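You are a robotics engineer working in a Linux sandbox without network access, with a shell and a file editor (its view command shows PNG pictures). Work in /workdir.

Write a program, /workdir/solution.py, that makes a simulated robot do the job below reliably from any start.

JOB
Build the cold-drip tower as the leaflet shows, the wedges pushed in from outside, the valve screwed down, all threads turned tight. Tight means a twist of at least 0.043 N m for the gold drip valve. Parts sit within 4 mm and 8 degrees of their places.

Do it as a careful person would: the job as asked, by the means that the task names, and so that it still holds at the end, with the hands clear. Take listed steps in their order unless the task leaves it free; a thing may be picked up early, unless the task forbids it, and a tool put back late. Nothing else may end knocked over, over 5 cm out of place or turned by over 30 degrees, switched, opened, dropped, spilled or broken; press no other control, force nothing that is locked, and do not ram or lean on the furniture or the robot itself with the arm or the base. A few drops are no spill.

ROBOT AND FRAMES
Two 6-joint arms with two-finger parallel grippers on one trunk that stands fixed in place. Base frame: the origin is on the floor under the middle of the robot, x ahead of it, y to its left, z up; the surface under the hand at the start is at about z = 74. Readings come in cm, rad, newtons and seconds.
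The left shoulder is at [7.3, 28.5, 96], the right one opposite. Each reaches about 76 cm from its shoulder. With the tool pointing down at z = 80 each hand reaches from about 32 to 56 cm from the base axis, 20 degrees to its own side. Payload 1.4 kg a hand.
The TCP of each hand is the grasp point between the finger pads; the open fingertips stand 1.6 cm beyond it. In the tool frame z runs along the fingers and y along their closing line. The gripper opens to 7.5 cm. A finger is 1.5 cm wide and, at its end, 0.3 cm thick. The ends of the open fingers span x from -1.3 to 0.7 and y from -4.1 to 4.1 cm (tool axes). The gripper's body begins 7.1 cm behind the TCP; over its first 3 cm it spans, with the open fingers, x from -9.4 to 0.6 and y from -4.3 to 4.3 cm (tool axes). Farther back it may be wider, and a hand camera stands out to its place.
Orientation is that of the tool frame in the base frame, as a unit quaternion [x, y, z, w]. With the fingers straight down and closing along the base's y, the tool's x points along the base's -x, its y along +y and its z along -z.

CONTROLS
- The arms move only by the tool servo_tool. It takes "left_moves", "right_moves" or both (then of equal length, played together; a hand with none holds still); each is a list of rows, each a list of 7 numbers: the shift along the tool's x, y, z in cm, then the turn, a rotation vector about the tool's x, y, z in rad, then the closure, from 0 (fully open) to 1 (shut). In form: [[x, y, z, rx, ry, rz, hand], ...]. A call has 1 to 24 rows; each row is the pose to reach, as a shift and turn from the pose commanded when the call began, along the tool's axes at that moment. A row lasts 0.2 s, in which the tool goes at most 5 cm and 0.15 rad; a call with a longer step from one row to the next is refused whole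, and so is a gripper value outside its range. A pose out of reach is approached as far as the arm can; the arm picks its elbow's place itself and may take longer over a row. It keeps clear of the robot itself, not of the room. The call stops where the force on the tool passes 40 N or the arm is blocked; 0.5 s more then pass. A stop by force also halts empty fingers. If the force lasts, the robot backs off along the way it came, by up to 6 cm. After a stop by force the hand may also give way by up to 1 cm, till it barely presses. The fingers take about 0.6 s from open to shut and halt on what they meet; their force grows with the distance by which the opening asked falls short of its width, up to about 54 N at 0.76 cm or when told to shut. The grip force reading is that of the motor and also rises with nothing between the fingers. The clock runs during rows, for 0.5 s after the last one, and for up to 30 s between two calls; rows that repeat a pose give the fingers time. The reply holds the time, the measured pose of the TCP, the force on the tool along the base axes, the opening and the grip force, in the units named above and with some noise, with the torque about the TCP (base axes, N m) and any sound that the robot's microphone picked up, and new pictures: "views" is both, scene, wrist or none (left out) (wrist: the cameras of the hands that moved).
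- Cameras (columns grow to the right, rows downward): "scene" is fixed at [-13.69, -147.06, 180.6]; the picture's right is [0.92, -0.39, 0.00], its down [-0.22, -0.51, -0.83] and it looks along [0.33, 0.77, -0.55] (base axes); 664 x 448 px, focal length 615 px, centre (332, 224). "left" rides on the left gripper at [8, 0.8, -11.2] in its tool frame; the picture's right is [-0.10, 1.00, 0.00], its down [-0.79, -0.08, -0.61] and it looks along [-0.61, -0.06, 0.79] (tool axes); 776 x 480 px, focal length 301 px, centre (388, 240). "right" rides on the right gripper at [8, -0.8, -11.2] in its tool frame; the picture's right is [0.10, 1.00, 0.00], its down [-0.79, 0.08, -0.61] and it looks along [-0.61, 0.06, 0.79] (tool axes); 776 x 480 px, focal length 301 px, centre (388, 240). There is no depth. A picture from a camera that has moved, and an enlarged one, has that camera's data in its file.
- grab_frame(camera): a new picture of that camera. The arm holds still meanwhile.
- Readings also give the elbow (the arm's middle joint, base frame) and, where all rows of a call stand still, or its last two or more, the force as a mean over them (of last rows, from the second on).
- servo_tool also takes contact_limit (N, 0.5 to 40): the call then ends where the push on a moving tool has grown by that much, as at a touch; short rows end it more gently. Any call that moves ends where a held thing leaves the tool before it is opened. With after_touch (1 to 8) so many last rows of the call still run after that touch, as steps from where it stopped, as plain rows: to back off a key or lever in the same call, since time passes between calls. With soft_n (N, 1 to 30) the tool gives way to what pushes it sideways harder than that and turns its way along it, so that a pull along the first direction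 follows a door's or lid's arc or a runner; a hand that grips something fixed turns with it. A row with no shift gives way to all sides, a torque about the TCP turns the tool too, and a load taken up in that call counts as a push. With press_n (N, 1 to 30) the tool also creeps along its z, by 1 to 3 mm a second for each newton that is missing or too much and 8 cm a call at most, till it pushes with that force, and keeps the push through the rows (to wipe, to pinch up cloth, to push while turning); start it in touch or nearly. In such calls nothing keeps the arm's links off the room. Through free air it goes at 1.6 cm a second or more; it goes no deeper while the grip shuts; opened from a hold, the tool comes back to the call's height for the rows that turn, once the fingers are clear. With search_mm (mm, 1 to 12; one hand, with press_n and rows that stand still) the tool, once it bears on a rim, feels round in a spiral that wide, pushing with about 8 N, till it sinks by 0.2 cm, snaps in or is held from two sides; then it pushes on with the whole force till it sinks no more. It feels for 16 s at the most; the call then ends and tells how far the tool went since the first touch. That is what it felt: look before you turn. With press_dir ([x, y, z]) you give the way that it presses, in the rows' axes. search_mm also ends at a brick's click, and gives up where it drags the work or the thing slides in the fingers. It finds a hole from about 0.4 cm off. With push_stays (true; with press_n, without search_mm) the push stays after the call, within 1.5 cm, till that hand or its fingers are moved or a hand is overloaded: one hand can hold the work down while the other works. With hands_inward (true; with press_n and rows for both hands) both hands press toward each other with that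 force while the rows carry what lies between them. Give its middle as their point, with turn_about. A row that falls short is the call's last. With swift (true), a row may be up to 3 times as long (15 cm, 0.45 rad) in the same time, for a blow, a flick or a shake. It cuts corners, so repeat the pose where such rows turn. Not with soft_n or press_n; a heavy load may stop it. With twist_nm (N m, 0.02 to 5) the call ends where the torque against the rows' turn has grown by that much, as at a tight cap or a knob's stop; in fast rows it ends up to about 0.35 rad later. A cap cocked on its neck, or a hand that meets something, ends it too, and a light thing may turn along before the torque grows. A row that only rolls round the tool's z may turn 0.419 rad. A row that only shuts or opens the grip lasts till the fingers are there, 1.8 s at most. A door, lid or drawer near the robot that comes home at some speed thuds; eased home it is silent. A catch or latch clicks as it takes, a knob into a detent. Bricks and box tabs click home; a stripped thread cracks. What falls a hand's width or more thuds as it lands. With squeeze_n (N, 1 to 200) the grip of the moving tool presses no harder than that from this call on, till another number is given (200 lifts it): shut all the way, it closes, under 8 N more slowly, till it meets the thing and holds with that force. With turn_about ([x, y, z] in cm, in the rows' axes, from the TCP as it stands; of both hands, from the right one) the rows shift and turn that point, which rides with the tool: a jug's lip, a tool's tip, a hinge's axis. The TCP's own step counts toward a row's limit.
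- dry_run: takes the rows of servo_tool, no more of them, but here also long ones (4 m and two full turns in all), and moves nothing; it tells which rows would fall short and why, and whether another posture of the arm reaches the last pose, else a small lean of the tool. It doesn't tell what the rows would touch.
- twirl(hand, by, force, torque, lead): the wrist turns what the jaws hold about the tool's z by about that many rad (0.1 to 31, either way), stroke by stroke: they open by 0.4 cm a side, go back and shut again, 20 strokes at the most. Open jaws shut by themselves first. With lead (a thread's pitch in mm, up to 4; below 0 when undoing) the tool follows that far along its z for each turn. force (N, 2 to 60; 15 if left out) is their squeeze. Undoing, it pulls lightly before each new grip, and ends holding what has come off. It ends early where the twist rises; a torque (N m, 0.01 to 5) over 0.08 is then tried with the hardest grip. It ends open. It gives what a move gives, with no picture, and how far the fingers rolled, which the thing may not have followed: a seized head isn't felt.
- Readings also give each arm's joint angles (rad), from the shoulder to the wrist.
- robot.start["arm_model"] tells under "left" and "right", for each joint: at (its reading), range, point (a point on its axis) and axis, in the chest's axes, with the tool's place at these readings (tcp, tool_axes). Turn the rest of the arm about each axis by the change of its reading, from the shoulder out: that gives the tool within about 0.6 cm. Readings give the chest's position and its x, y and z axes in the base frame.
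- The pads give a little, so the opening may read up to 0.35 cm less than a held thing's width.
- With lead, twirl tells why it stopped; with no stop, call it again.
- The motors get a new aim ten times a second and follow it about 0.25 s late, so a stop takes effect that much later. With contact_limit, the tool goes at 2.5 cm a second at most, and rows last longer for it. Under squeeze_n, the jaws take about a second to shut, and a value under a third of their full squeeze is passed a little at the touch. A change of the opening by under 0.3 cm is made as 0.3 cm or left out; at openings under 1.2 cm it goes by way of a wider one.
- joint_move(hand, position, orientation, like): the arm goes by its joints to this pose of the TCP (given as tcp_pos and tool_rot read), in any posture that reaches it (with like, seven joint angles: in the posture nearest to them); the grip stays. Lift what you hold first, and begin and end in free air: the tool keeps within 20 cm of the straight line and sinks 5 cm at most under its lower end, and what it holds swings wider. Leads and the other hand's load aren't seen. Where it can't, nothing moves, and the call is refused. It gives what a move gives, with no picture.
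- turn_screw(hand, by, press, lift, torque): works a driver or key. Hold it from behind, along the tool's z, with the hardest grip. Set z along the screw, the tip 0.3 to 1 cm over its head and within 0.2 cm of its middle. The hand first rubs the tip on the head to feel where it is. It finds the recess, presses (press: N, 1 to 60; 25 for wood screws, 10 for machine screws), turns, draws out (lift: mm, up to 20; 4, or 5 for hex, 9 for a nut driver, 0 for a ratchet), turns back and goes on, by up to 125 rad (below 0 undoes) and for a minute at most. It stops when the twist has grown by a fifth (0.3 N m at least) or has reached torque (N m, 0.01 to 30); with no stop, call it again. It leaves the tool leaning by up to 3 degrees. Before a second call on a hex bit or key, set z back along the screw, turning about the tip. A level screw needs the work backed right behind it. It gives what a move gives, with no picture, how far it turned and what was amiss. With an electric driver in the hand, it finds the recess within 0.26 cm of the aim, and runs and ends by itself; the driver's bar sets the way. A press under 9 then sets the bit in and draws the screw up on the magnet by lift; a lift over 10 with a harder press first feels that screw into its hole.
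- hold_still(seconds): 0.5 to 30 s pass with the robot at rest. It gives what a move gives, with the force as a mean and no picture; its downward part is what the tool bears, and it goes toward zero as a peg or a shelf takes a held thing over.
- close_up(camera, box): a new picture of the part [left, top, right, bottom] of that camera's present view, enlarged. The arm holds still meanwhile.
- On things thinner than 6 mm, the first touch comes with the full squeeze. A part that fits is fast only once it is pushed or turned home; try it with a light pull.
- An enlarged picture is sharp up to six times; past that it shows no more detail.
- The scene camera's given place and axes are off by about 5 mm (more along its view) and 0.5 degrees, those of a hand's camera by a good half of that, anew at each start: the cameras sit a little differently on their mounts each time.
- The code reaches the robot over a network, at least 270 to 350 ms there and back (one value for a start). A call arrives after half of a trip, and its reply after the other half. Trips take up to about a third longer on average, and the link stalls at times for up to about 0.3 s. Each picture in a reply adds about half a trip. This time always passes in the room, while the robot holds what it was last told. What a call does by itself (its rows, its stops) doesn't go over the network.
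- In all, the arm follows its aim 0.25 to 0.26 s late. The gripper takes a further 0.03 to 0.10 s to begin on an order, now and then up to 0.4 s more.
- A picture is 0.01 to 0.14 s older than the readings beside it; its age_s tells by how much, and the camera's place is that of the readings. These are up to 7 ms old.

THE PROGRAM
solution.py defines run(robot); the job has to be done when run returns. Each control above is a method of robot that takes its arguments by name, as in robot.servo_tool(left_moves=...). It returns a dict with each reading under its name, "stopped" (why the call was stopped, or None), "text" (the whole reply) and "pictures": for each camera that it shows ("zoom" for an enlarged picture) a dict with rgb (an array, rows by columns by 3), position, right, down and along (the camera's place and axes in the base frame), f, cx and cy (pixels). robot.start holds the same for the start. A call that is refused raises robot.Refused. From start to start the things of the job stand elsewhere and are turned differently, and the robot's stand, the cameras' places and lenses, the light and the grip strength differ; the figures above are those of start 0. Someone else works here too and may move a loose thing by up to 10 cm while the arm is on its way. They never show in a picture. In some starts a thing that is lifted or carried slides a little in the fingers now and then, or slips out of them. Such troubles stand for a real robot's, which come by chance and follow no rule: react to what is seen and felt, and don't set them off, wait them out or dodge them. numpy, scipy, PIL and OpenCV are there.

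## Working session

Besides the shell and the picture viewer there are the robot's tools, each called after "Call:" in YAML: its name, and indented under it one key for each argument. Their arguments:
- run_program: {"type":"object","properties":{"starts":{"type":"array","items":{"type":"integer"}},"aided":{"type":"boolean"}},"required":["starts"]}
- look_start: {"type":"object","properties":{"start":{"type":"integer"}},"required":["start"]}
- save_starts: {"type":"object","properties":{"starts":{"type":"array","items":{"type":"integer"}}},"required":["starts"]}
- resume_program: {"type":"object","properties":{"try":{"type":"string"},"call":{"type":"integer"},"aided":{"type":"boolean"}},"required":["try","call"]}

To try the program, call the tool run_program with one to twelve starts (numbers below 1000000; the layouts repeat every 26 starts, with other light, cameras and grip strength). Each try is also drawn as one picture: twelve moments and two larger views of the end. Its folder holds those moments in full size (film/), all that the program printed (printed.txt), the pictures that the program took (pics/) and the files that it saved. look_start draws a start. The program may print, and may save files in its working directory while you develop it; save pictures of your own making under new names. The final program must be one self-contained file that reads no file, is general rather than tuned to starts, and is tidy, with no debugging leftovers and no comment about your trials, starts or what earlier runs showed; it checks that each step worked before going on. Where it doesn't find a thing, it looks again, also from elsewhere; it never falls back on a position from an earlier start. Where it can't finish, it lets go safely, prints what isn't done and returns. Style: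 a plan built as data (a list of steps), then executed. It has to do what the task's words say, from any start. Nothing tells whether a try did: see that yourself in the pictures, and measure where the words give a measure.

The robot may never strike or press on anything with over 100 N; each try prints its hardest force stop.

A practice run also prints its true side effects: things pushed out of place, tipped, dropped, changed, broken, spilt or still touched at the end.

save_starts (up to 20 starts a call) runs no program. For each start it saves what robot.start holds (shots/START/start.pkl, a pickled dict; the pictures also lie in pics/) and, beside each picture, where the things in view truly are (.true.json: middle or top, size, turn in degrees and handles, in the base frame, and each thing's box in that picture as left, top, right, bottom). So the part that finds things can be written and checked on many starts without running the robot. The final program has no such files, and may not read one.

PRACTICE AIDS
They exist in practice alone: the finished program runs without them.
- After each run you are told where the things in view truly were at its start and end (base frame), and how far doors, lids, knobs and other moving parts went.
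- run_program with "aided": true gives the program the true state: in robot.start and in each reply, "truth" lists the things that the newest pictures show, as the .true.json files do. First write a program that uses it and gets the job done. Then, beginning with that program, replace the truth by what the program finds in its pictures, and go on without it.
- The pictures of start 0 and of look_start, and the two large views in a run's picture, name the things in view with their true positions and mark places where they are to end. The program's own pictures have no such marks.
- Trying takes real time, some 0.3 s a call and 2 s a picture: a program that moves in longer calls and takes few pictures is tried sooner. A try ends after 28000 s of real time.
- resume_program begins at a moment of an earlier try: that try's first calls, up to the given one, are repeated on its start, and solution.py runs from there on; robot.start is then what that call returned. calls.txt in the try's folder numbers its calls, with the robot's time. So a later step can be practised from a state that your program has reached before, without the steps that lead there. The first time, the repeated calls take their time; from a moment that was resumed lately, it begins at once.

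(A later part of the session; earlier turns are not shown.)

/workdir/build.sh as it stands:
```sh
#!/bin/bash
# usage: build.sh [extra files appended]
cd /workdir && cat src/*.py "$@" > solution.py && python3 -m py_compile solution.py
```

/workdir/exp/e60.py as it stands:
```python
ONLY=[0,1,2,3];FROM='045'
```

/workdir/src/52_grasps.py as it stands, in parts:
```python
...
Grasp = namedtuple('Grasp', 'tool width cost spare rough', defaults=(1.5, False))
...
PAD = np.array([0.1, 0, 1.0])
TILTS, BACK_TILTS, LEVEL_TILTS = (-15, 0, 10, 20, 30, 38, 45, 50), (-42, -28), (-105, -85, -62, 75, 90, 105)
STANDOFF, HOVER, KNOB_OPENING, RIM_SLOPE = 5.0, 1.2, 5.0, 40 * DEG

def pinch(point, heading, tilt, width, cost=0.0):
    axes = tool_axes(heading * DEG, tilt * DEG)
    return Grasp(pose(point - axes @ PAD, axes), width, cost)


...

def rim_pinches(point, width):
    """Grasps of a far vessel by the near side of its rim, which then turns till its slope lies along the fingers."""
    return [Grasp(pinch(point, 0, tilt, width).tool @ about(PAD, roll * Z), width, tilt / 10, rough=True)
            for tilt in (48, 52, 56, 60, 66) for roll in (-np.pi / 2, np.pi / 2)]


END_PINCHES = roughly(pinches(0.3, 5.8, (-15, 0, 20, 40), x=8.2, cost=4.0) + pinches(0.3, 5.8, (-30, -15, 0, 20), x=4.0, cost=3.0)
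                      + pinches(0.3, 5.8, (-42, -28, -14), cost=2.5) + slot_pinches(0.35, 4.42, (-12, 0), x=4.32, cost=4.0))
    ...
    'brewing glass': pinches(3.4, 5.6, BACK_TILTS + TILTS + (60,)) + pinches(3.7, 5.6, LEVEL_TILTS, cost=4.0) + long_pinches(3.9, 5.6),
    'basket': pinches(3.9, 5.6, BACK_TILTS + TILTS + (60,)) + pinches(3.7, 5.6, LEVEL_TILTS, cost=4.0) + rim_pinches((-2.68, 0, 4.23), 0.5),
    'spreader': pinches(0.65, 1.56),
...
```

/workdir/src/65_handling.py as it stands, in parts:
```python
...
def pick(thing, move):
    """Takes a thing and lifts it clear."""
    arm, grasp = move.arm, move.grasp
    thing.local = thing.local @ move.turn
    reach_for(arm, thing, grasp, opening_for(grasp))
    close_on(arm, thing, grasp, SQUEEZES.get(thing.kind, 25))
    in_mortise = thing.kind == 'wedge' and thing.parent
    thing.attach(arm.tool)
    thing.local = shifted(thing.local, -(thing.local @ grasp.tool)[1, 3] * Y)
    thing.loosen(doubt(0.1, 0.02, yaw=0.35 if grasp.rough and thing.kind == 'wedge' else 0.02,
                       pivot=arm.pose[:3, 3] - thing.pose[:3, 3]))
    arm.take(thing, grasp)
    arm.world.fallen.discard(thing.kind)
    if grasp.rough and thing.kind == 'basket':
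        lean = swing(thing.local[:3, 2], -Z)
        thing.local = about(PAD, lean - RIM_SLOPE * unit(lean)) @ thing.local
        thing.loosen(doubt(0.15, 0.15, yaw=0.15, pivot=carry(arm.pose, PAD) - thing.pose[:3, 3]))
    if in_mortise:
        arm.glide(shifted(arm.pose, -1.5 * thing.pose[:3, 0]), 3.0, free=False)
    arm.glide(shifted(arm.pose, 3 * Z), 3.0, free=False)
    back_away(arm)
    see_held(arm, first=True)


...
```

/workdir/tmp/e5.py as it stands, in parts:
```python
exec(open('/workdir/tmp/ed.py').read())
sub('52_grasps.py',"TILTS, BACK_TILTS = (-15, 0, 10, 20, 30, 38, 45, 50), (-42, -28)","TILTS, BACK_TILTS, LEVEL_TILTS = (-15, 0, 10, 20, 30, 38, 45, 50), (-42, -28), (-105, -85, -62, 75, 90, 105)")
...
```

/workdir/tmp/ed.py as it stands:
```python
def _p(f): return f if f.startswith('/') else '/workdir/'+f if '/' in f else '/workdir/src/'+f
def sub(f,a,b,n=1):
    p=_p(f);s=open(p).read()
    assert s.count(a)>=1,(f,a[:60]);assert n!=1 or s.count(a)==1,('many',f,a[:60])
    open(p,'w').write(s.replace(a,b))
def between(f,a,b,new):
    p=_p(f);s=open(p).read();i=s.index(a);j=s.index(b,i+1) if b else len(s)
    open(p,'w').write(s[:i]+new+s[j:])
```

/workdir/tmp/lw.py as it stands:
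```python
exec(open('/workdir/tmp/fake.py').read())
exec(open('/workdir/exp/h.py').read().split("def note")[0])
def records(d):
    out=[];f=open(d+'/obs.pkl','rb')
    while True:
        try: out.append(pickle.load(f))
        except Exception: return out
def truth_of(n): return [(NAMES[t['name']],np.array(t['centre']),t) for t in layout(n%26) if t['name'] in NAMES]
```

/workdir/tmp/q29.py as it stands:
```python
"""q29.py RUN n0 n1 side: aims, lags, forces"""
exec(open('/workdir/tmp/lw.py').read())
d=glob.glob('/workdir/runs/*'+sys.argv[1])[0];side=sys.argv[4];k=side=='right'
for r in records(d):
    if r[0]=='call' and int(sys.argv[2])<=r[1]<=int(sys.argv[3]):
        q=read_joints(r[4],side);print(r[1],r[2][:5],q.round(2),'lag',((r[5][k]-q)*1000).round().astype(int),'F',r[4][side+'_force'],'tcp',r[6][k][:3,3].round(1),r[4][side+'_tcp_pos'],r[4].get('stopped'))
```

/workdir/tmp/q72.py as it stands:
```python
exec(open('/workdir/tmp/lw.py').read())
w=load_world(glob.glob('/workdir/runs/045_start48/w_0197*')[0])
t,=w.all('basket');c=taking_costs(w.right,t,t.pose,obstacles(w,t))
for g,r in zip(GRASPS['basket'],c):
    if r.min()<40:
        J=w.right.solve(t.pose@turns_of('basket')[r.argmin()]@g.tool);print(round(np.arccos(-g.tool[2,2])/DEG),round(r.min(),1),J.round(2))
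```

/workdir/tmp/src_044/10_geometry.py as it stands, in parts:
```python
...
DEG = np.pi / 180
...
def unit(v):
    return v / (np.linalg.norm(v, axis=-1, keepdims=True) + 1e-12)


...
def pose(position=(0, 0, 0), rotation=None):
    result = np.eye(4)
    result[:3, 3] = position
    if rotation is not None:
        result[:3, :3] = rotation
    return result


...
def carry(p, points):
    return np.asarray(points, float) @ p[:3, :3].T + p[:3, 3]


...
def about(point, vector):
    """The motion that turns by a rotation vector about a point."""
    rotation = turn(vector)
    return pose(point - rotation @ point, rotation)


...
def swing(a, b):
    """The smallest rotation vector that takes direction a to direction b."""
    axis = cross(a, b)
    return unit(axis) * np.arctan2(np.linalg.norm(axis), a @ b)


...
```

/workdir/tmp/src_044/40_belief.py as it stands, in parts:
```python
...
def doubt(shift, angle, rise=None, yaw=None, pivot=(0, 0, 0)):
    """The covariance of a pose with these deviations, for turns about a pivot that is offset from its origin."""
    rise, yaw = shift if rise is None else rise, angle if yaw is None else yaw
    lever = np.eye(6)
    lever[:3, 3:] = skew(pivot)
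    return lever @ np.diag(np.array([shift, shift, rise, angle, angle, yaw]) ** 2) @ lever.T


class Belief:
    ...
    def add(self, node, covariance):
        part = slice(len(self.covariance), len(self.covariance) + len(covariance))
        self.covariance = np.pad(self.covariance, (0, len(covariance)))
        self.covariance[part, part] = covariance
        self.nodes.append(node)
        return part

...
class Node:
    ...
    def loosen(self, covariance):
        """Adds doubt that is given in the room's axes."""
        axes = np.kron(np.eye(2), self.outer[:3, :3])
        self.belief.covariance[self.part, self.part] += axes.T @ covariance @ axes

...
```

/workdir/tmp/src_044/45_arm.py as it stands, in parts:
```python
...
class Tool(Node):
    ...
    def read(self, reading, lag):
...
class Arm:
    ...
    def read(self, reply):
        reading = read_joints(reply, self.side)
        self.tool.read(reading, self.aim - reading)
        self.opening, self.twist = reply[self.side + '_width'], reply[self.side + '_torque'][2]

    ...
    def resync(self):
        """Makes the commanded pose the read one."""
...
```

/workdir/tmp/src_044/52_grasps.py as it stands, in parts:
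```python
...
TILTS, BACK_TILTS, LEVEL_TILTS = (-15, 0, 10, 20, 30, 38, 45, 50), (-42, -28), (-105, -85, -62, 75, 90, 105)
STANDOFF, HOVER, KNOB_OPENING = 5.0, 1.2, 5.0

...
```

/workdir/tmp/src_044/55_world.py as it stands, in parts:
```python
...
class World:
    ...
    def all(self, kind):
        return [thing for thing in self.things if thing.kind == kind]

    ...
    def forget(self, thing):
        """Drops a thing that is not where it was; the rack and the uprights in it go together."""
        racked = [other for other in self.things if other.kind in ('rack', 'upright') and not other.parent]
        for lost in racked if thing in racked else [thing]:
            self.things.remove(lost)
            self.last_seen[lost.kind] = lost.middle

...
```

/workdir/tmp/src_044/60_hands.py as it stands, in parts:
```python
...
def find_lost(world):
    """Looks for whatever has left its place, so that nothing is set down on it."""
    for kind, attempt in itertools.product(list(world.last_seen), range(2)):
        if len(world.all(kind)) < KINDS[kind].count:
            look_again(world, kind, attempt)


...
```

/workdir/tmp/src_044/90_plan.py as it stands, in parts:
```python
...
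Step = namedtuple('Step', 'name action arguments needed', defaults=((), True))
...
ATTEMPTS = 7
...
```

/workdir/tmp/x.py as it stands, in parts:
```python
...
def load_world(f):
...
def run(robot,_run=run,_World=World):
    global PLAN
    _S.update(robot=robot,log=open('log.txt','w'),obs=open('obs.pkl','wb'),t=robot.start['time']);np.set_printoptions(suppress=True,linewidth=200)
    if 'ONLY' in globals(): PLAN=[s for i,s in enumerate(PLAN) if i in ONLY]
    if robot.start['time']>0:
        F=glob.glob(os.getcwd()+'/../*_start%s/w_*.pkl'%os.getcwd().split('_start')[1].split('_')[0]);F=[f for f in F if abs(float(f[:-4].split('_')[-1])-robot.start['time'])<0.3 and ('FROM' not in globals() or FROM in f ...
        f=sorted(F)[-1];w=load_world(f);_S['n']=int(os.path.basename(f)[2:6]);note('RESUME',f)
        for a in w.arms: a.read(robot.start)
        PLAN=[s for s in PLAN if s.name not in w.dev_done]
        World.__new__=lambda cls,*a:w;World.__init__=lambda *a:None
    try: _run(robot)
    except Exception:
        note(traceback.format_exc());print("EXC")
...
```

```bash
cd /workdir && cut -c1-200 runs/047_start48/log.txt | head -30
```

```text
 197  291.2 RESUME /workdir/runs/047_start48/../045_start48/w_0197_choose-the-site_291.2.pkl
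 197  291.2 STEP x
 197  291.2 PICK basket right cost 5.85 tilt 52 [ 81.43 -17.29  76.35]
 205  311.6   steer r tool z7.71 [ 3.9 -1.   2.2] [ 2  7 -1] x0.8 F [-12.8, -1.5, 1.6] w 1.98  r:sta- r:bas62 r:bas61
 207  315.2   steer r tool z6.11 [ 0.9 -1.4  0.9] [-1 -1 -4] x0.5 F [-15.4, -1.1, 4.1] w 1.98  r:bas62
 209  318.5   steer r tool z4.69 [ 0.7 -0.1  1.6] [ 3 -6  0] x1.0 F [-17.0, -1.5, 3.2] w 1.98  r:bas61
 212  324.3 TROUBLE the basket has slipped
 224  337.1   searched right [ 63. -10.  93.] missing ['leaflet', 'basket'] unsure [('basket', [86.0, -19.0])]
 227  337.1   searched scene [ -38. -177.  200.] missing [] unsure []
 227  337.1 PICK basket right cost 10.8 tilt 66 [ 85.37 -18.5   76.35]
 234  365.0   steer r tool z6.65 [ 0.8 -2.6  0.2] [ 0  5 -3] x0.5 F [-13.3, -0.1, 4.7] w 2.0 :lon80 s:res61 s:upr82 s:upr87 s:sta78 s:rac73 s:bas72 r:bas63 r:bas58
 236  369.7   steer r tool z5.48 [-0.1 -0.7  0.6] [ 0  5 -4] x0.3 F [-14.4, -1.9, 5.4] w 2.0  r:bas63
 238  374.4   steer r tool z4.27 [2.1 2.  3.7] [  3 -11   1] x2.3 F [-16.6, -1.3, 5.1] w 2.0  r:bas55
 240  378.8   steer r tool z5.03 [ 0.3 -0.7 -3.9] [ -5  12 -13] x2.4 F [-14.7, -1.1, 4.9] w 2.0  r:bas71
 242  383.0   steer r tool z4.61 [ 2.3 -0.5  0.3] [ -3  -8 -12] x1.4 F [-10.9, -1.6, 3.3] w 2.0  r:bas66
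 244  387.6   steer r tool z4.53 [ 1.6 -0.   1.1] [-6  7 -9] x1.0 F [4.8, 1.5, 0.5] w 2.0  r:bas64
 247  394.5   held [ -2.95   3.01   5.52 -74.96 -69.37  45.28] w 0.81
 247  394.5 PLACE the table
 253  402.0   cams [[42.0, -40.0, 86.0]]
 255  406.8   steer r basket z1.90 [ 1.2 -0.4  1. ] [ -4 -11   3] x0.4 F [-1.0, 1.3, 4.1] w 0.81  r:bas52 r:bas54 r:sta97 r:lid72 r:val81 r:bas50 r:bas52
 257  409.8   steer r basket z0.80 [-3.1  1.9 -1. ] [5 6 1] x0.7 F [-4.7, 4.3, 4.3] w 0.81  r:bas51
 259  412.9   DROP basket True gate 0.3 out -0.05 [-1.7  1.3]  r:bas50
 262  417.4   check [-2.5  2.1  0.4  1.3  1.2  2. ]  r:bas52
 263  419.5 SNAP x cpu 31
 263  419.5 STEP clear the left hand
 265  422.9 SNAP clear the left hand cpu 31
 265  422.9 STEP clear the right hand
 267  429.1 SNAP clear the right hand cpu 31
```

```bash
cd /workdir && python3 tmp/ov.py 047_start48 209 213 233 244 247 259; python3 - <<'E'
import pickle
f=open('/workdir/runs/047_start48/obs.pkl','rb')
while True:
    try: r=pickle.load(f)
    except Exception as e: break
    if r[0]=='call' and (208<=r[1]<=215 or 243<r[1]<250): print(r[1],r[2],r[3],r[4]['right_width'],r[4]['right_finger_force'],r[4]['time'],r[4].get('sound'),r[4].get('stopped'))
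E
```

```text
208 servo_tool {} 1.98 0.2 318.5 None None
210 servo_tool {'squeeze_n': 25} 0.0 14.4 321.5 None None
211 servo_tool {} 0.0 13.9 324.3 None None
213 servo_tool {} 0.0 14.4 327.7 None None
214 hold_still {'seconds': 1.5} 0.0 14.3 330.0 None None
215 servo_tool {} 0.0 14.8 331.7 None None
245 servo_tool {'squeeze_n': 25} 0.81 37.1 391.6 None None
246 servo_tool {} 0.81 37.0 394.5 None None
248 servo_tool {} 0.81 35.9 398.6 None None
249 servo_tool {} 0.81 37.1 402.0 None None
```

View /workdir/tmp/v.png

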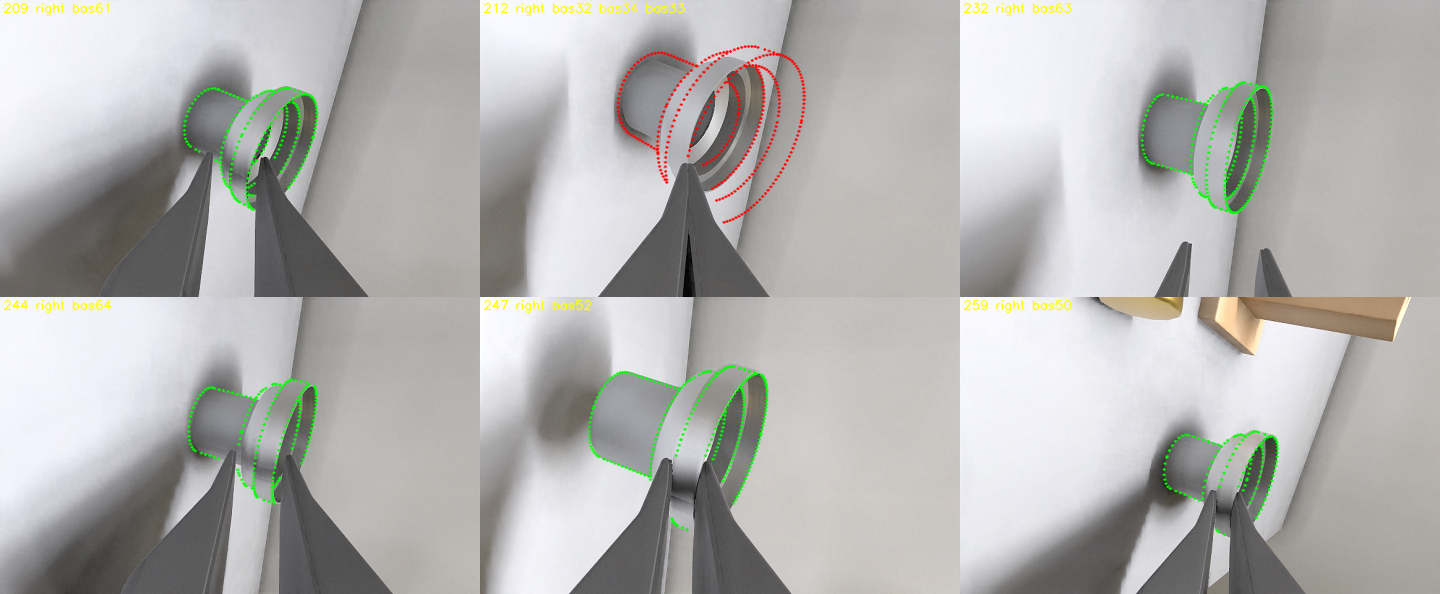

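```bash
cd /workdir && python3 - <<'E'
exec(open('/workdir/tmp/ed.py').read())
sub('src/65_handling.py','''    if grasp.rough and thing.kind == 'basket':
        lean = swing(thing.local[:3, 2], -Z)
        thing.local = about(PAD, lean - RIM_SLOPE * unit(lean)) @ thing.local
        thing.loosen(doubt(0.15, 0.15, yaw=0.15, pivot=carry(arm.pose, PAD) - thing.pose[:3, 3]))
''','''    if grasp.rough and thing.shape.round:
        thing.loosen(doubt(0.25, 0.12, pivot=carry(arm.pose, PAD) - thing.pose[:3, 3]))
''')
between('src/52_grasps.py','def rim_pinches(','END_PINCHES = ','''def flange_pinches(point, width):
    """Grasps of a far vessel by the near side of its flange, one finger over it and one under it."""
    return [Grasp(pinch(point, 0, tilt, width).tool @ about(PAD, roll * Z), width, 5 + abs(tilt - 76) / 5, rough=True)
            for tilt in (68, 76) for roll in (-np.pi / 2, np.pi / 2)]


''')
sub('src/52_grasps.py',"rim_pinches((-2.68, 0, 4.23), 0.5),","flange_pinches((-2.75, 0, 4.25), 0.9),")
sub('src/52_grasps.py',"STANDOFF, HOVER, KNOB_OPENING, RIM_SLOPE = 5.0, 1.2, 5.0, 40 * DEG","STANDOFF, HOVER, KNOB_OPENING = 5.0, 1.2, 5.0")
E
./build.sh tmp/x.py; python3 tmp/q72.py
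```

```text
68 3.4 [ 0.13  1.37 -0.52 -1.99  0.37  1.73]
68 3.4 [ 0.15  1.36 -0.5  -2.03 -0.14 -1.63]
76 2.9 [ 0.22  1.43 -0.49 -2.25  0.04  1.58]
76 2.9 [ 0.15  1.42 -0.47 -2.26 -0.15 -1.61]
```

Call:
resume_program:
  try: "045_start48"
  call: 197

```text
start 48: the program ran to its end; ended at 362 s after 37 calls; force stops 0; side effects: none; picture: runs/048_start48/film.png
truly, at the start (base frame, cm): walnut tower base middle [51.2, 4.3, 75.0], turned -92.0 degrees; walnut upright middle [65.7, 36.8, 86.3], turned -114.0 degrees; bamboo wedge middle [37.1, 20.9, 74.9], turned -36.0 degrees; walnut upright middle [62.0, 28.6, 86.3], turned -114.0 degrees; bamboo wedge middle [38.8, 6.3, 74.9], turned 144.0 degrees; short walnut shelf middle [36.5, 33.9, 75.8], turned 94.0 degrees; long walnut shelf middle [48.8, 33.5, 75.8], turned -80.0 degrees; gold drip dish middle [40.9, -45.1, 74.7], turned -34.0 degrees; small glass carafe middle [48.2, -14.4, 77.1], turned -89.0 degrees; white carafe collar middle [41.1, -31.2, 74.9], turned 168.0 degrees; short brewing glass middle [63.0, -0.5, 76.6], turned 53.0 degrees; steel tea basket middle [80.3, -17.4, 76.3], turned -144.0 degrees; white drip spreader middle [39.9, -5.4, 75.0], turned -90.0 degrees; tall blue water glass middle [64.8, 15.9, 77.7], turned 24.0 degrees; round walnut lid middle [66.6, -44.5, 74.8], turned -97.0 degrees; gold drip valve middle [50.3, -33.8, 74.8], turned 141.0 degrees
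truly, at the end (base frame, cm): walnut tower base middle [51.2, 4.3, 75.0], turned -92.0 degrees; walnut upright middle [65.7, 36.8, 86.3], turned -114.0 degrees; bamboo wedge middle [37.1, 20.9, 74.9], turned -36.0 degrees; walnut upright middle [62.0, 28.6, 86.3], turned -114.0 degrees; short walnut shelf middle [36.5, 33.9, 75.8], turned 94.0 degrees; long walnut shelf middle [48.8, 33.5, 75.8], turned -80.0 degrees; gold drip dish middle [40.9, -45.1, 74.7], turned -34.0 degrees; small glass carafe middle [48.2, -14.4, 77.1], turned -89.0 degrees; white carafe collar middle [41.1, -31.2, 74.9], turned 168.0 degrees; short brewing glass middle [63.0, -0.5, 76.6], turned 53.0 degrees; steel tea basket middle [57.1, -43.4, 76.3], turned -116.0 degrees; tall blue water glass middle [64.8, 15.9, 77.7], turned 24.0 degrees; round walnut lid middle [66.6, -44.5, 74.8], turned -97.0 degrees; gold drip valve middle [50.3, -33.8, 74.8], turned 141.0 degrees; beech shelf rest middle [44.3, 32.7, 74.6], turned -80.0 degrees
```

```bash
cd /workdir && cut -c1-160 runs/048_start48/log.txt | head -16; echo "ONLY=list(range(19));FROM='045'" > exp/e60.py; cat exp/e60.py exp/h.py > tmp/x.py; ./build.sh tmp/x.py
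```

```text
 197  291.2 RESUME /workdir/runs/048_start48/../045_start48/w_0197_choose-the-site_291.2.pkl
 197  291.2 STEP x
 197  291.2 PICK basket right cost 5.82 tilt 76 [ 81.43 -17.29  76.35]
 205  309.6   steer r tool z5.74 [-0.3 -1.9 -0.3] [-1  2 -9] x0.4 F [-9.2, -0.9, 4.4] w 2.42  r:bas57 r:bas61
 207  313.1   steer r tool z5.02 [-0.5 -1.4  0. ] [ 2  2 -3] x0.6 F [-11.1, -0.5, 6.8] w 2.42  r:bas69
 209  316.4   steer r tool z4.41 [ 0.3 -1.2  0.9] [ 1 -4 -2] x0.8 F [-12.2, -0.8, 5.9] w 2.42  r:bas69
 213  324.1   held [  -0.33    6.69    8.31 -164.14   24.59   -3.5 ] w 0.81
 213  324.1 PLACE the table
 219  331.6   cams [[42.0, -43.0, 85.0]]
 221  336.6   steer r basket z2.15 [-0.  -0.  -1.5] [ 4 -1  8] x0.4 F [-1.4, 0.9, 3.2] w 0.81  r:bas61 r:bas65 r:sta98 r:lid66 r:bas67 r:bas58
 223  339.7   steer r basket z0.68 [-0.7  0.1  0.2] [ 3 -2  4] x0.2 F [-5.3, 6.0, 3.9] w 0.81  r:bas58
 225  342.5   DROP basket True gate 0.3 out 0.08 [-0.  -0.1]  r:bas58
 228  347.3   check [ 0.3 -0.1 -0.6 -4.9 -4.6  5.6]  r:bas60
 229  349.4 SNAP x cpu 7
 229  349.4 STEP clear the left hand
 232  355.4 SNAP clear the left hand cpu 7
```

Call:
resume_program:
  try: "045_start64"
  call: 1101

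```text
start 64: the program ran to its end; ended at 4265 s after 1965 calls; force stops 0; side effects: dt water broken; picture: runs/049_start64/film.png
truly, at the start (base frame, cm): walnut tower base middle [48.4, 14.8, 75.0], turned -87.0 degrees; walnut upright middle [70.3, 53.7, 86.3], turned -107.0 degrees; bamboo wedge middle [52.2, 36.5, 74.9], turned -134.0 degrees; walnut upright middle [67.6, 45.1, 86.3], turned -107.0 degrees; bamboo wedge middle [37.9, 15.1, 74.9], turned -33.0 degrees; short walnut shelf middle [26.2, 41.3, 75.5], turned 100.0 degrees; long walnut shelf middle [37.3, 44.9, 75.8], turned -93.0 degrees; gold drip dish middle [30.6, 5.7, 74.7], turned 77.0 degrees; small glass carafe middle [34.4, 26.3, 77.1], turned -137.0 degrees; white carafe collar middle [39.4, -17.5, 74.9], turned 145.0 degrees; short brewing glass middle [27.4, 16.2, 76.6], turned -141.0 degrees; steel tea basket middle [50.7, -4.9, 76.3], turned -110.0 degrees; white drip spreader middle [60.4, 1.7, 75.0], turned 173.0 degrees; tall blue water glass middle [27.8, -26.3, 77.7], turned 174.0 degrees; round walnut lid middle [29.7, -14.7, 74.8], turned 135.0 degrees; gold drip valve middle [37.0, -1.1, 74.8], turned 58.0 degrees
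truly, at the end (base frame, cm): walnut tower base middle [32.5, -13.7, 75.0], turned 20.0 degrees; walnut upright middle [39.3, -11.3, 86.3], turned -162.0 degrees; bamboo wedge middle [25.2, -16.2, 97.1], turned -161.0 degrees; walnut upright middle [25.7, -16.1, 86.3], turned -161.0 degrees; bamboo wedge middle [39.7, -11.1, 97.1], turned 18.0 degrees; short walnut shelf middle [32.5, -13.7, 86.2], turned 19.0 degrees; long walnut shelf middle [32.5, -13.7, 95.6], turned 19.0 degrees; gold drip dish middle [32.4, -13.7, 76.2], turned -126.0 degrees; small glass carafe middle [32.3, -13.8, 79.0], turned -131.0 degrees; white carafe collar middle [32.2, -13.8, 82.1], turned -165.0 degrees; short brewing glass middle [32.4, -13.7, 86.9], turned -170.0 degrees; steel tea basket middle [32.4, -13.7, 88.1], turned -75.0 degrees; white drip spreader middle [32.4, -13.6, 90.8], turned 103.0 degrees; tall blue water glass middle [-1412.9, -574.3, -6002.9], turned 36.0 degrees; round walnut lid middle [53.8, 53.8, 74.8], turned -105.0 degrees; gold drip valve middle [37.0, -1.1, 74.8], turned 58.0 degrees
blue glass: the blue glass has slipped
blue glass: the blue glass is not to be seen
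blue glass: the blue glass is not to be seen
blue glass: the blue glass is not to be seen
blue glass: the blue glass is not to be seen
blue glass: the blue glass is not to be seen
blue glass: the blue glass is not to be seen
Not done: blue glass
```

```bash
cd /workdir && grep -v "steer\|searched" runs/049_start64/log.txt | cut -c1-160 | head -30
```

```text
1101 1818.5 RESUME /workdir/runs/049_start64/../045_start64/w_1101_press-the-second-wedge-home_1818.5.pkl
1101 1818.5 STEP blue glass
1101 1818.5 PICK blue glass right cost 0.34 tilt 30 [ 27.79 -26.33  77.75]
1117 1849.8   held [ 0.13 -0.22 -0.39  0.84 -1.17 -1.14] w 5.52
1117 1849.8 PLACE blue glass
1120 1865.7 !! servo_tool stopped in row 8 (right hand): the held thing left the tool; the commanded pose is now the measured one None
1122 1867.9 TROUBLE the blue glass has slipped
1453 2250.7 TROUBLE the blue glass is not to be seen
1797 2681.4 TROUBLE the blue glass is not to be seen
2134 3094.9 TROUBLE the blue glass is not to be seen
2462 3495.8 TROUBLE the blue glass is not to be seen
2756 3870.8 TROUBLE the blue glass is not to be seen
3060 4243.9 TROUBLE the blue glass is not to be seen
3061 4249.2 SNAP blue glass cpu 135
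3061 4249.2 STEP clear the left hand
3063 4255.9 SNAP clear the left hand cpu 136
3063 4255.9 STEP clear the right hand
3066 4264.7 SNAP clear the right hand cpu 136
```

```bash
cd /workdir; python3 tmp/q29.py 049_start64 1113 1124 right | cut -c1-230; python3 tmp/q29.py 045_start64 1113 1121 right | cut -c1-230; cat tmp/q24.py | head -20; python3 - <<'E'
import pickle
for d in ('049_start64','045_start64'):
  f=open('/workdir/runs/%s/obs.pkl'%d,'rb')
  while True:
    try: r=pickle.load(f)
    except Exception as e: break
    if r[0]=='call' and (1112<=r[1]<=1125): print(d,r[1],r[2],r[4]['right_width'],r[4]['right_finger_force'],r[4]['time'],r[4].get('sound'))
E
```

```text
1113 servo [-0.06  0.14  0.97 -1.09  0.53  1.61] lag [  9  10  10 -11  14 -10] F [1.3, -1.6, 3.1] tcp [ 27.8 -26.7  78.9] [27.71, -26.74, 78.88] None
1115 servo [-0.06  0.14  0.97 -1.09  0.53  1.61] lag [ 8  4  6 -9  9 -7] F [1.1, -1.8, 2.2] tcp [ 27.8 -26.7  78.9] [27.7, -26.75, 78.88] None
1116 servo [-0.06  0.03  0.93 -0.92  0.53  1.61] lag [  7 -18 -24  12   9  -7] F [-0.1, -1.0, -4.7] tcp [ 27.4 -26.7  81.8] [27.33, -26.71, 81.77] None
1118 servo [-0.06  0.03  0.93 -0.92  0.53  1.61] lag [  7 -17 -24  12   9  -7] F [-1.0, -0.8, -5.4] tcp [ 27.5 -26.7  81.8] [27.33, -26.71, 81.78] None
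1119 servo [-0.06  0.03  0.93 -0.92  0.53  1.61] lag [  7 -17 -24  12   9  -7] F [0.1, -1.2, -5.1] tcp [ 27.5 -26.7  81.8] [27.33, -26.71, 81.78] None
1120 servo [-0.12 -0.03  0.56 -0.74  0.4   1.05] lag [ -49  -67 -459  223 -170 -663] F [0.1, 0.1, -0.1] tcp [ 34.6 -30.2  91. ] [34.56, -30.4, 91.02] stopped in row 8 (right hand): the held thing left the tool; the commanded pose 
1121 joint [-0.12 -0.03  0.56 -0.74  0.4   1.05] lag [ -49  -67 -459  223 -170 -663] F [-0.3, 0.5, 0.0] tcp [ 34.6 -30.2  91. ] [34.56, -30.4, 91.01] None
1122 joint [-0.12 -0.03  0.56 -0.74  0.4   1.05] lag [0 0 0 0 0 0] F [0.5, 0.4, 0.3] tcp [ 34.6 -30.3  91. ] [34.56, -30.37, 91.02] None
1123 servo [-0.12 -0.03  0.56 -0.74  0.4   1.05] lag [0 0 0 0 0 0] F [0.5, -0.2, 1.2] tcp [ 34.6 -30.3  91. ] [34.56, -30.37, 91.02] None
1124 hold_ [-0.12 -0.03  0.56 -0.74  0.4   1.05] lag [0 0 0 0 0 0] F [0.8, 0.8, 0.6] tcp [ 34.6 -30.3  91. ] [34.56, -30.37, 91.02] None
1113 servo [-0.07  0.14  0.98 -1.09  0.53  1.61] lag [  9   8   5  -3  10 -10] F [-1.8, 0.3, 2.8] tcp [ 28.  -26.9  78.9] [27.84, -26.83, 78.86] None
1114 servo [-0.06  0.03  0.93 -0.93  0.53  1.61] lag [  8 -15 -23  10  10 -10] F [-0.8, -1.6, -5.2] tcp [ 27.6 -26.8  81.8] [27.52, -26.81, 81.87] None
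1116 servo [-0.06  0.02  0.93 -0.93  0.53  1.61] lag [  8 -13 -23  10  10 -10] F [-0.3, -1.8, -5.4] tcp [ 27.7 -26.8  81.9] [27.51, -26.81, 81.88] None
1117 servo [-0.06  0.02  0.93 -0.93  0.53  1.61] lag [  8 -13 -23  10  10 -10] F [-0.6, -1.2, -5.1] tcp [ 27.7 -26.8  81.9] [27.51, -26.81, 81.88] None
1118 servo [-0.05 -0.12  0.63 -0.85  0.44  1.45] lag [ 15 -23 -53  26 -20 -32] F [-0.7, -0.3, 0.1] tcp [ 37.1 -28.2  92.4] [37.02, -28.19, 92.51] stopped in row 7 (right hand): the held thing left the tool; the commanded pose is n
1119 joint [-0.04 -0.12  0.63 -0.85  0.44  1.45] lag [ 13 -23 -53  26 -20 -32] F [-0.6, -0.6, 0.1] tcp [ 37.1 -28.1  92.4] [37.02, -28.18, 92.5] None
1120 joint [-0.05 -0.12  0.63 -0.85  0.44  1.45] lag [2 0 0 0 0 0] F [0.2, 0.3, -0.6] tcp [ 37.1 -28.2  92.4] [37.02, -28.21, 92.5] None
1121 servo [-0.05 -0.12  0.63 -0.85  0.44  1.45] lag [2 0 0 0 0 0] F [0.8, 0.1, -0.6] tcp [ 37.1 -28.2  92.4] [37.02, -28.21, 92.5] None
"""all slips: widths and heights around them"""
exec(open('/workdir/tmp/lw.py').read())
for d in sorted(glob.glob('/workdir/runs/0[234]*_start*')):
    if not os.path.exists(d+'/log.txt') or 'left the tool' not in open(d+'/log.txt').read() or d.split('/')[-1]<(sys.argv+['0'])[1]: continue
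    R=[r for r in records(d) if r[0]=='call'];L=open(d+'/log.txt').read().split('\n')
    for i,r in enumerate(R):
        s=r[4].get('stopped') or ''
        if 'left the tool' in s:
            side='left' if 'left hand' in s else 'right';k=side=='right';g=max(j for j in range(i) if R[j][3].get('squeeze_n'))
            pk=[l for l in L if ' PICK ' in l and int(l[:4])<=r[1]][-1].split('PICK')[1].split(side)[0]
            print(d.split('/')[-1],r[1],pk,'sq',R[g][3]['squeeze_n'],'t+%.0f'%(r[4]['time']-R[g][4]['time']),'rise %.1f'%(r[6][k][2,3]-R[g][6][k][2,3]),'w',[x[4][side+'_width'] for x in R[i-1:i+4]],'ff',[x[4][side+'_finger_force'] for x in R[i-1:i+4]],[x[4].get('sound') for x in R[i:i+2] if x[4].get('sound')])
049_start64 1113 servo_tool 7.07 0.1 1844.1 None
049_start64 1115 servo_tool 5.52 20.6 1847.0 None
049_start64 1116 servo_tool 5.52 20.5 1849.8 None
049_start64 1118 servo_tool 5.52 21.1 1856.4 None
049_start64 1119 servo_tool 5.52 21.1 1861.1 None
049_start64 1120 servo_tool 2.36 0.1 1865.7 None
049_start64 1121 joint_move 0.0 0.1 1866.8 None
049_start64 1122 joint_move 0.0 0.0 1867.9 None
049_start64 1123 servo_tool 0.0 0.0 1870.4 None
049_start64 1124 hold_still 0.0 0.1 1872.8 None
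049_start64 1125 servo_tool 0.0 0.1 1874.4 None
045_start64 1113 servo_tool 5.55 20.2 1844.6 None
045_start64 1114 servo_tool 5.55 20.8 1847.4 None
045_start64 1116 servo_tool 5.55 21.0 1853.9 None
045_start64 1117 servo_tool 5.55 21.5 1858.6 None
045_start64 1118 servo_tool 3.16 0.0 1861.6 None
045_start64 1119 joint_move 0.9 0.1 1862.6 None
045_start64 1120 joint_move 0.0 0.1 1863.8 None
045_start64 1121 servo_tool 0.0 0.1 1866.3 None
045_start64 1122 hold_still 0.0 0.1 1868.6 None
045_start64 1123 servo_tool 0.0 0.1 1870.3 None
045_start64 1124 servo_tool 0.0 0.0 1872.9 None
045_start64 1125 servo_tool 0.0 0.1 1875.7 None
```

```bash
cd /workdir && python3 tmp/q24.py | cut -c1-220; grep -h "has slipped" runs/*/printed.txt | sort | uniq -c
```

```text
031_start5 672  long shelf  sq 45 t+3 rise 3.2 w [5.7, 1.22, 0.06, 0.06, 0.06] ff [40.4, 0.1, 0.1, 0.1, 0.0] []
035_start18 554  short shelf  sq 45 t+5 rise 6.8 w [5.78, 1.84, 0.0, 0.0, 0.0] ff [41.5, 0.0, 23.8, 24.8, 24.6] []
038_start30 441  carafe  sq 25 t+3 rise 3.2 w [4.86, 3.26, 3.26, 3.26, 3.26] ff [26.3, 22.5, 22.6, 22.4, 22.5] []
038_start30 1539  carafe  sq 25 t+1278 rise 20.4 w [3.26, 0.0, 0.0, 0.0, 0.0] ff [22.5, 40.6, 40.8, 40.9, 40.9] []
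038_start31 313  dish  sq 25 t+3 rise 2.7 w [5.68, 3.7, 1.72, 0.0, 0.0] ff [21.9, 0.1, 0.1, 31.5, 30.9] []
038_start31 1081  valve  sq 25 t+4 rise 3.0 w [2.44, 0.0, 0.0, 0.0, 0.0] ff [22.3, 44.7, 44.7, 44.7, 44.8] []
038_start35 1158  blue glass  sq 25 t+93 rise 23.1 w [5.48, 1.73, 0.0, 0.0, 0.0] ff [23.3, 0.1, 26.5, 26.3, 27.1] []
038_start38 464  collar  sq 25 t+3 rise 3.0 w [4.64, 2.65, 0.48, 0.0, 0.0] ff [21.3, 0.0, 0.2, 22.3, 22.4] []
039_start43 377  dish  sq 25 t+17 rise 9.1 w [5.68, 2.51, 0.06, 0.06, 0.06] ff [20.5, 0.1, 0.0, 0.1, 0.0] []
041_start24 417  base  sq 60 t+9 rise 11.2 w [2.62, 0.0, 0.0, 0.0, 0.0] ff [50.6, 36.9, 37.1, 36.8, 36.8] []
041_start63 599  short shelf  sq 45 t+8 rise 16.0 w [5.74, 0.0, 0.0, 0.0, 0.0] ff [40.8, 4.4, 40.6, 41.0, 41.0] []
041_start63 764  brewing glass  sq 25 t+3 rise 2.9 w [5.46, 3.58, 1.57, 0.0, 0.0] ff [21.5, 0.0, 0.0, 0.2, 0.2] []
041_start63 799  brewing glass  sq 25 t+5 rise 3.4 w [5.5, 3.09, 0.58, 0.0, 0.0] ff [25.8, 0.1, 0.2, 40.7, 41.0] []
041_start63 1265  blue glass  sq 25 t+16 rise 18.6 w [5.55, 1.88, 0.0, 0.0, 0.0] ff [25.9, 0.0, 17.3, 16.8, 17.1] []
043_start20 362  carafe  sq 25 t+3 rise 3.1 w [4.93, 3.31, 3.31, 3.31, 3.31] ff [24.6, 25.0, 24.3, 25.1, 24.8] []
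043_start22 1144  lid  sq 25 t+16 rise 18.8 w [5.44, 1.05, 0.0, 0.0, 0.0] ff [24.8, 0.1, 18.4, 17.9, 18.7] []
045_start64 1118  blue glass  sq 25 t+17 rise 13.5 w [5.55, 3.16, 0.9, 0.0, 0.0] ff [21.5, 0.0, 0.1, 0.1, 0.1] []
049_start64 1120  blue glass  sq 25 t+19 rise 12.1 w [5.52, 2.36, 0.0, 0.0, 0.0] ff [21.1, 0.1, 0.1, 0.0, 0.0] []
      3 blue glass: the blue glass has slipped
      2 brewing glass: the brewing glass has slipped
      1 carafe: the carafe has slipped
      1 dish: the dish has slipped
      1 lid: the lid has slipped
      3 long shelf: the long shelf has slipped
      2 set the base: the base has slipped
      5 short shelf: the short shelf has slipped
      1 valve: the valve has slipped
      1 x: the basket has slipped
```

```bash
cd /workdir && python3 - <<'E'
exec(open('/workdir/tmp/ed.py').read())
sub('exp/h.py',"f=sorted(F)[-1];w=load_world(f)","f=glob.glob(os.getcwd()+'/../'+SNAP)[0] if 'SNAP' in globals() else sorted(F)[-1];w=load_world(f)")
E
cat > exp/e62.py <<'E'
SNAP='045_start64/w_1101*'
def _x(w):
    for a in w.arms: a.resync()
    w.right.closure=1.0
    w.forget(w.all('blue glass')[0]);w.fallen.add('blue glass');find_lost(w)
PLAN=[Step('x',_x),PLAN[18]];ATTEMPTS=4
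E
cat exp/e62.py exp/h.py > tmp/x.py; ./build.sh tmp/x.py
```

```text
(no output)
```

Call:
resume_program:
  try: "045_start64"
  call: 1125

```text
start 64: the program ran to its end; ended at 3645 s after 1338 calls; force stops 0; side effects: dt brew on the floor; dt basket on the floor; dt spreader on the floor; dt high is still touched; dt water is still touched; picture: runs/050_start64/film.png
truly, at the start (base frame, cm): walnut tower base middle [48.4, 14.8, 75.0], turned -87.0 degrees; walnut upright middle [70.3, 53.7, 86.3], turned -107.0 degrees; bamboo wedge middle [52.2, 36.5, 74.9], turned -134.0 degrees; walnut upright middle [67.6, 45.1, 86.3], turned -107.0 degrees; bamboo wedge middle [37.9, 15.1, 74.9], turned -33.0 degrees; short walnut shelf middle [26.2, 41.3, 75.5], turned 100.0 degrees; long walnut shelf middle [37.3, 44.9, 75.8], turned -93.0 degrees; gold drip dish middle [30.6, 5.7, 74.7], turned 77.0 degrees; small glass carafe middle [34.4, 26.3, 77.1], turned -137.0 degrees; white carafe collar middle [39.4, -17.5, 74.9], turned 145.0 degrees; short brewing glass middle [27.4, 16.2, 76.6], turned -141.0 degrees; steel tea basket middle [50.7, -4.9, 76.3], turned -110.0 degrees; white drip spreader middle [60.4, 1.7, 75.0], turned 173.0 degrees; tall blue water glass middle [27.8, -26.3, 77.7], turned 174.0 degrees; round walnut lid middle [29.7, -14.7, 74.8], turned 135.0 degrees; gold drip valve middle [37.0, -1.1, 74.8], turned 58.0 degrees
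truly, at the end (base frame, cm): 
blue glass: the blue glass is not to be seen
blue glass: the blue glass is not to be seen
blue glass: the blue glass is not to be seen
blue glass: the blue glass is not to be seen
Not done: blue glass
```

```bash
cd /workdir && grep -v "steer" runs/050_start64/log.txt | cut -c1-160 | head -40
```

```text
1101 1875.7 RESUME /workdir/runs/050_start64/../045_start64/w_1101_press-the-second-wedge-home_1818.5.pkl
1101 1875.7 STEP x
1111 1877.9   searched right [ 31. -43. 105.] missing ['blue glass'] unsure []
1121 1877.9   searched scene [ 23.  19. 188.] missing ['blue glass'] unsure []
1134 1905.2   searched scene [ 23.  19. 188.] missing ['blue glass'] unsure []
1142 1914.7   searched left [ 23.  46. 106.] missing ['blue glass'] unsure []
1152 1922.3   searched right [ 23. -46. 106.] missing ['blue glass'] unsure []
1159 1932.9   searched left [ 24.  30. 100.] missing ['blue glass'] unsure []
1166 1939.7   searched right [ 23. -30. 100.] missing ['blue glass'] unsure []
1173 1949.7   searched left [ 29.  21. 103.] missing ['blue glass'] unsure []
1184 1965.3   searched left [ 18.  40. 108.] missing ['blue glass'] unsure []
1194 1973.4   searched right [ 18. -40. 108.] missing ['blue glass'] unsure []
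1198 1984.7   searched left [ 33.  52. 107.] missing ['blue glass'] unsure []
1202 1989.9   searched right [ 33. -51. 107.] missing ['blue glass'] unsure []
1210 2000.2   searched left [ 32.  39. 108.] missing ['blue glass'] unsure []
1218 2011.7   searched right [ 32. -39. 109.] missing ['blue glass'] unsure []
1226 2022.1   searched left [ 33.  19. 105.] missing ['blue glass'] unsure []
1227 2027.5 SNAP x cpu 24
1227 2027.5 STEP blue glass
1233 2027.5   searched right [ 32. -39. 109.] missing ['blue glass'] unsure []
1243 2027.5   searched scene [ 23.  19. 188.] missing ['blue glass'] unsure []
1257 2055.2   searched scene [ 23.  19. 188.] missing ['blue glass'] unsure []
1265 2064.6   searched left [ 23.  46. 106.] missing ['blue glass'] unsure []
1276 2072.4   searched right [ 23. -46. 106.] missing ['blue glass'] unsure []
1283 2085.7   searched left [ 24.  30. 100.] missing ['blue glass'] unsure []
1290 2092.5   searched right [ 23. -30. 100.] missing ['blue glass'] unsure []
1297 2102.8   searched left [ 29.  21. 103.] missing ['blue glass'] unsure []
1308 2118.5   searched left [ 18.  40. 108.] missing ['blue glass'] unsure []
1318 2126.6   searched right [ 18. -40. 108.] missing ['blue glass'] unsure []
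1322 2138.3   searched left [ 33.  52. 108.] missing ['blue glass'] unsure []
1326 2143.5   searched right [ 33. -51. 107.] missing ['blue glass'] unsure []
1334 2154.1   searched left [ 32.  39. 108.] missing ['blue glass'] unsure []
1342 2165.7   searched right [ 31. -39. 108.] missing ['blue glass'] unsure []
1350 2176.5   searched left [ 33.  19. 105.] missing ['blue glass'] unsure []
1363 2194.7   searched scene [ 23.  19. 188.] missing ['blue glass'] unsure []
1371 2204.4   searched left [ 23.  46. 106.] missing ['blue glass'] unsure []
1381 2212.2   searched right [ 23. -46. 106.] missing ['blue glass'] unsure []
1388 2224.1   searched left [ 24.  30. 100.] missing ['blue glass'] unsure []
1395 2230.7   searched right [ 23. -30. 100.] missing ['blue glass'] unsure []
1402 2240.6   searched left [ 29.  21. 103.] missing ['blue glass'] unsure []
```

```bash
cd /workdir && grep -v "steer\|searched" runs/050_start64/log.txt | cut -c1-200 | head -20; ls -la --time-style=full-iso runs/050_start64 runs/049_start64 runs/048_start48| grep -E "log.txt|solution|w_1227"; python3 - <<'E'
from PIL import Image
Image.open('/workdir/runs/050_start64/film.png').convert('RGB').save('/workdir/tmp/v.png')
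E
```

```text
1101 1875.7 RESUME /workdir/runs/050_start64/../045_start64/w_1101_press-the-second-wedge-home_1818.5.pkl
1101 1875.7 STEP x
1227 2027.5 SNAP x cpu 24
1227 2027.5 STEP blue glass
1455 2312.7 TROUBLE the blue glass is not to be seen
1785 2737.9 TROUBLE the blue glass is not to be seen
2106 3164.0 TROUBLE the blue glass is not to be seen
2432 3627.4 TROUBLE the blue glass is not to be seen
2433 3628.8 SNAP blue glass cpu 271
2433 3628.8 STEP clear the left hand
2436 3634.8 SNAP clear the left hand cpu 271
2436 3634.8 STEP clear the right hand
2439 3644.4 SNAP clear the right hand cpu 272
-rw-r--r--   1 agent agent    1208 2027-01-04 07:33:35.497966290 +0000 log.txt
-rw-r--r--   1 agent agent  168795 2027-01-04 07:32:11.296237470 +0000 solution.py
-rw-r--r--   1 agent agent    20713 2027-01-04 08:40:00.042670386 +0000 log.txt
-rw-r--r--   1 agent agent   168695 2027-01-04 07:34:10.207187481 +0000 solution.py
-rw-r--r--   1 agent agent   13700 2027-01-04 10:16:43.209182316 +0000 log.txt
-rw-r--r--   1 agent agent  168940 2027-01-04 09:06:38.878570263 +0000 solution.py
-rw-r--r--   1 agent agent 3538139 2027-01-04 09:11:21.534826883 +0000 w_1227_x_2027.5.pkl
```

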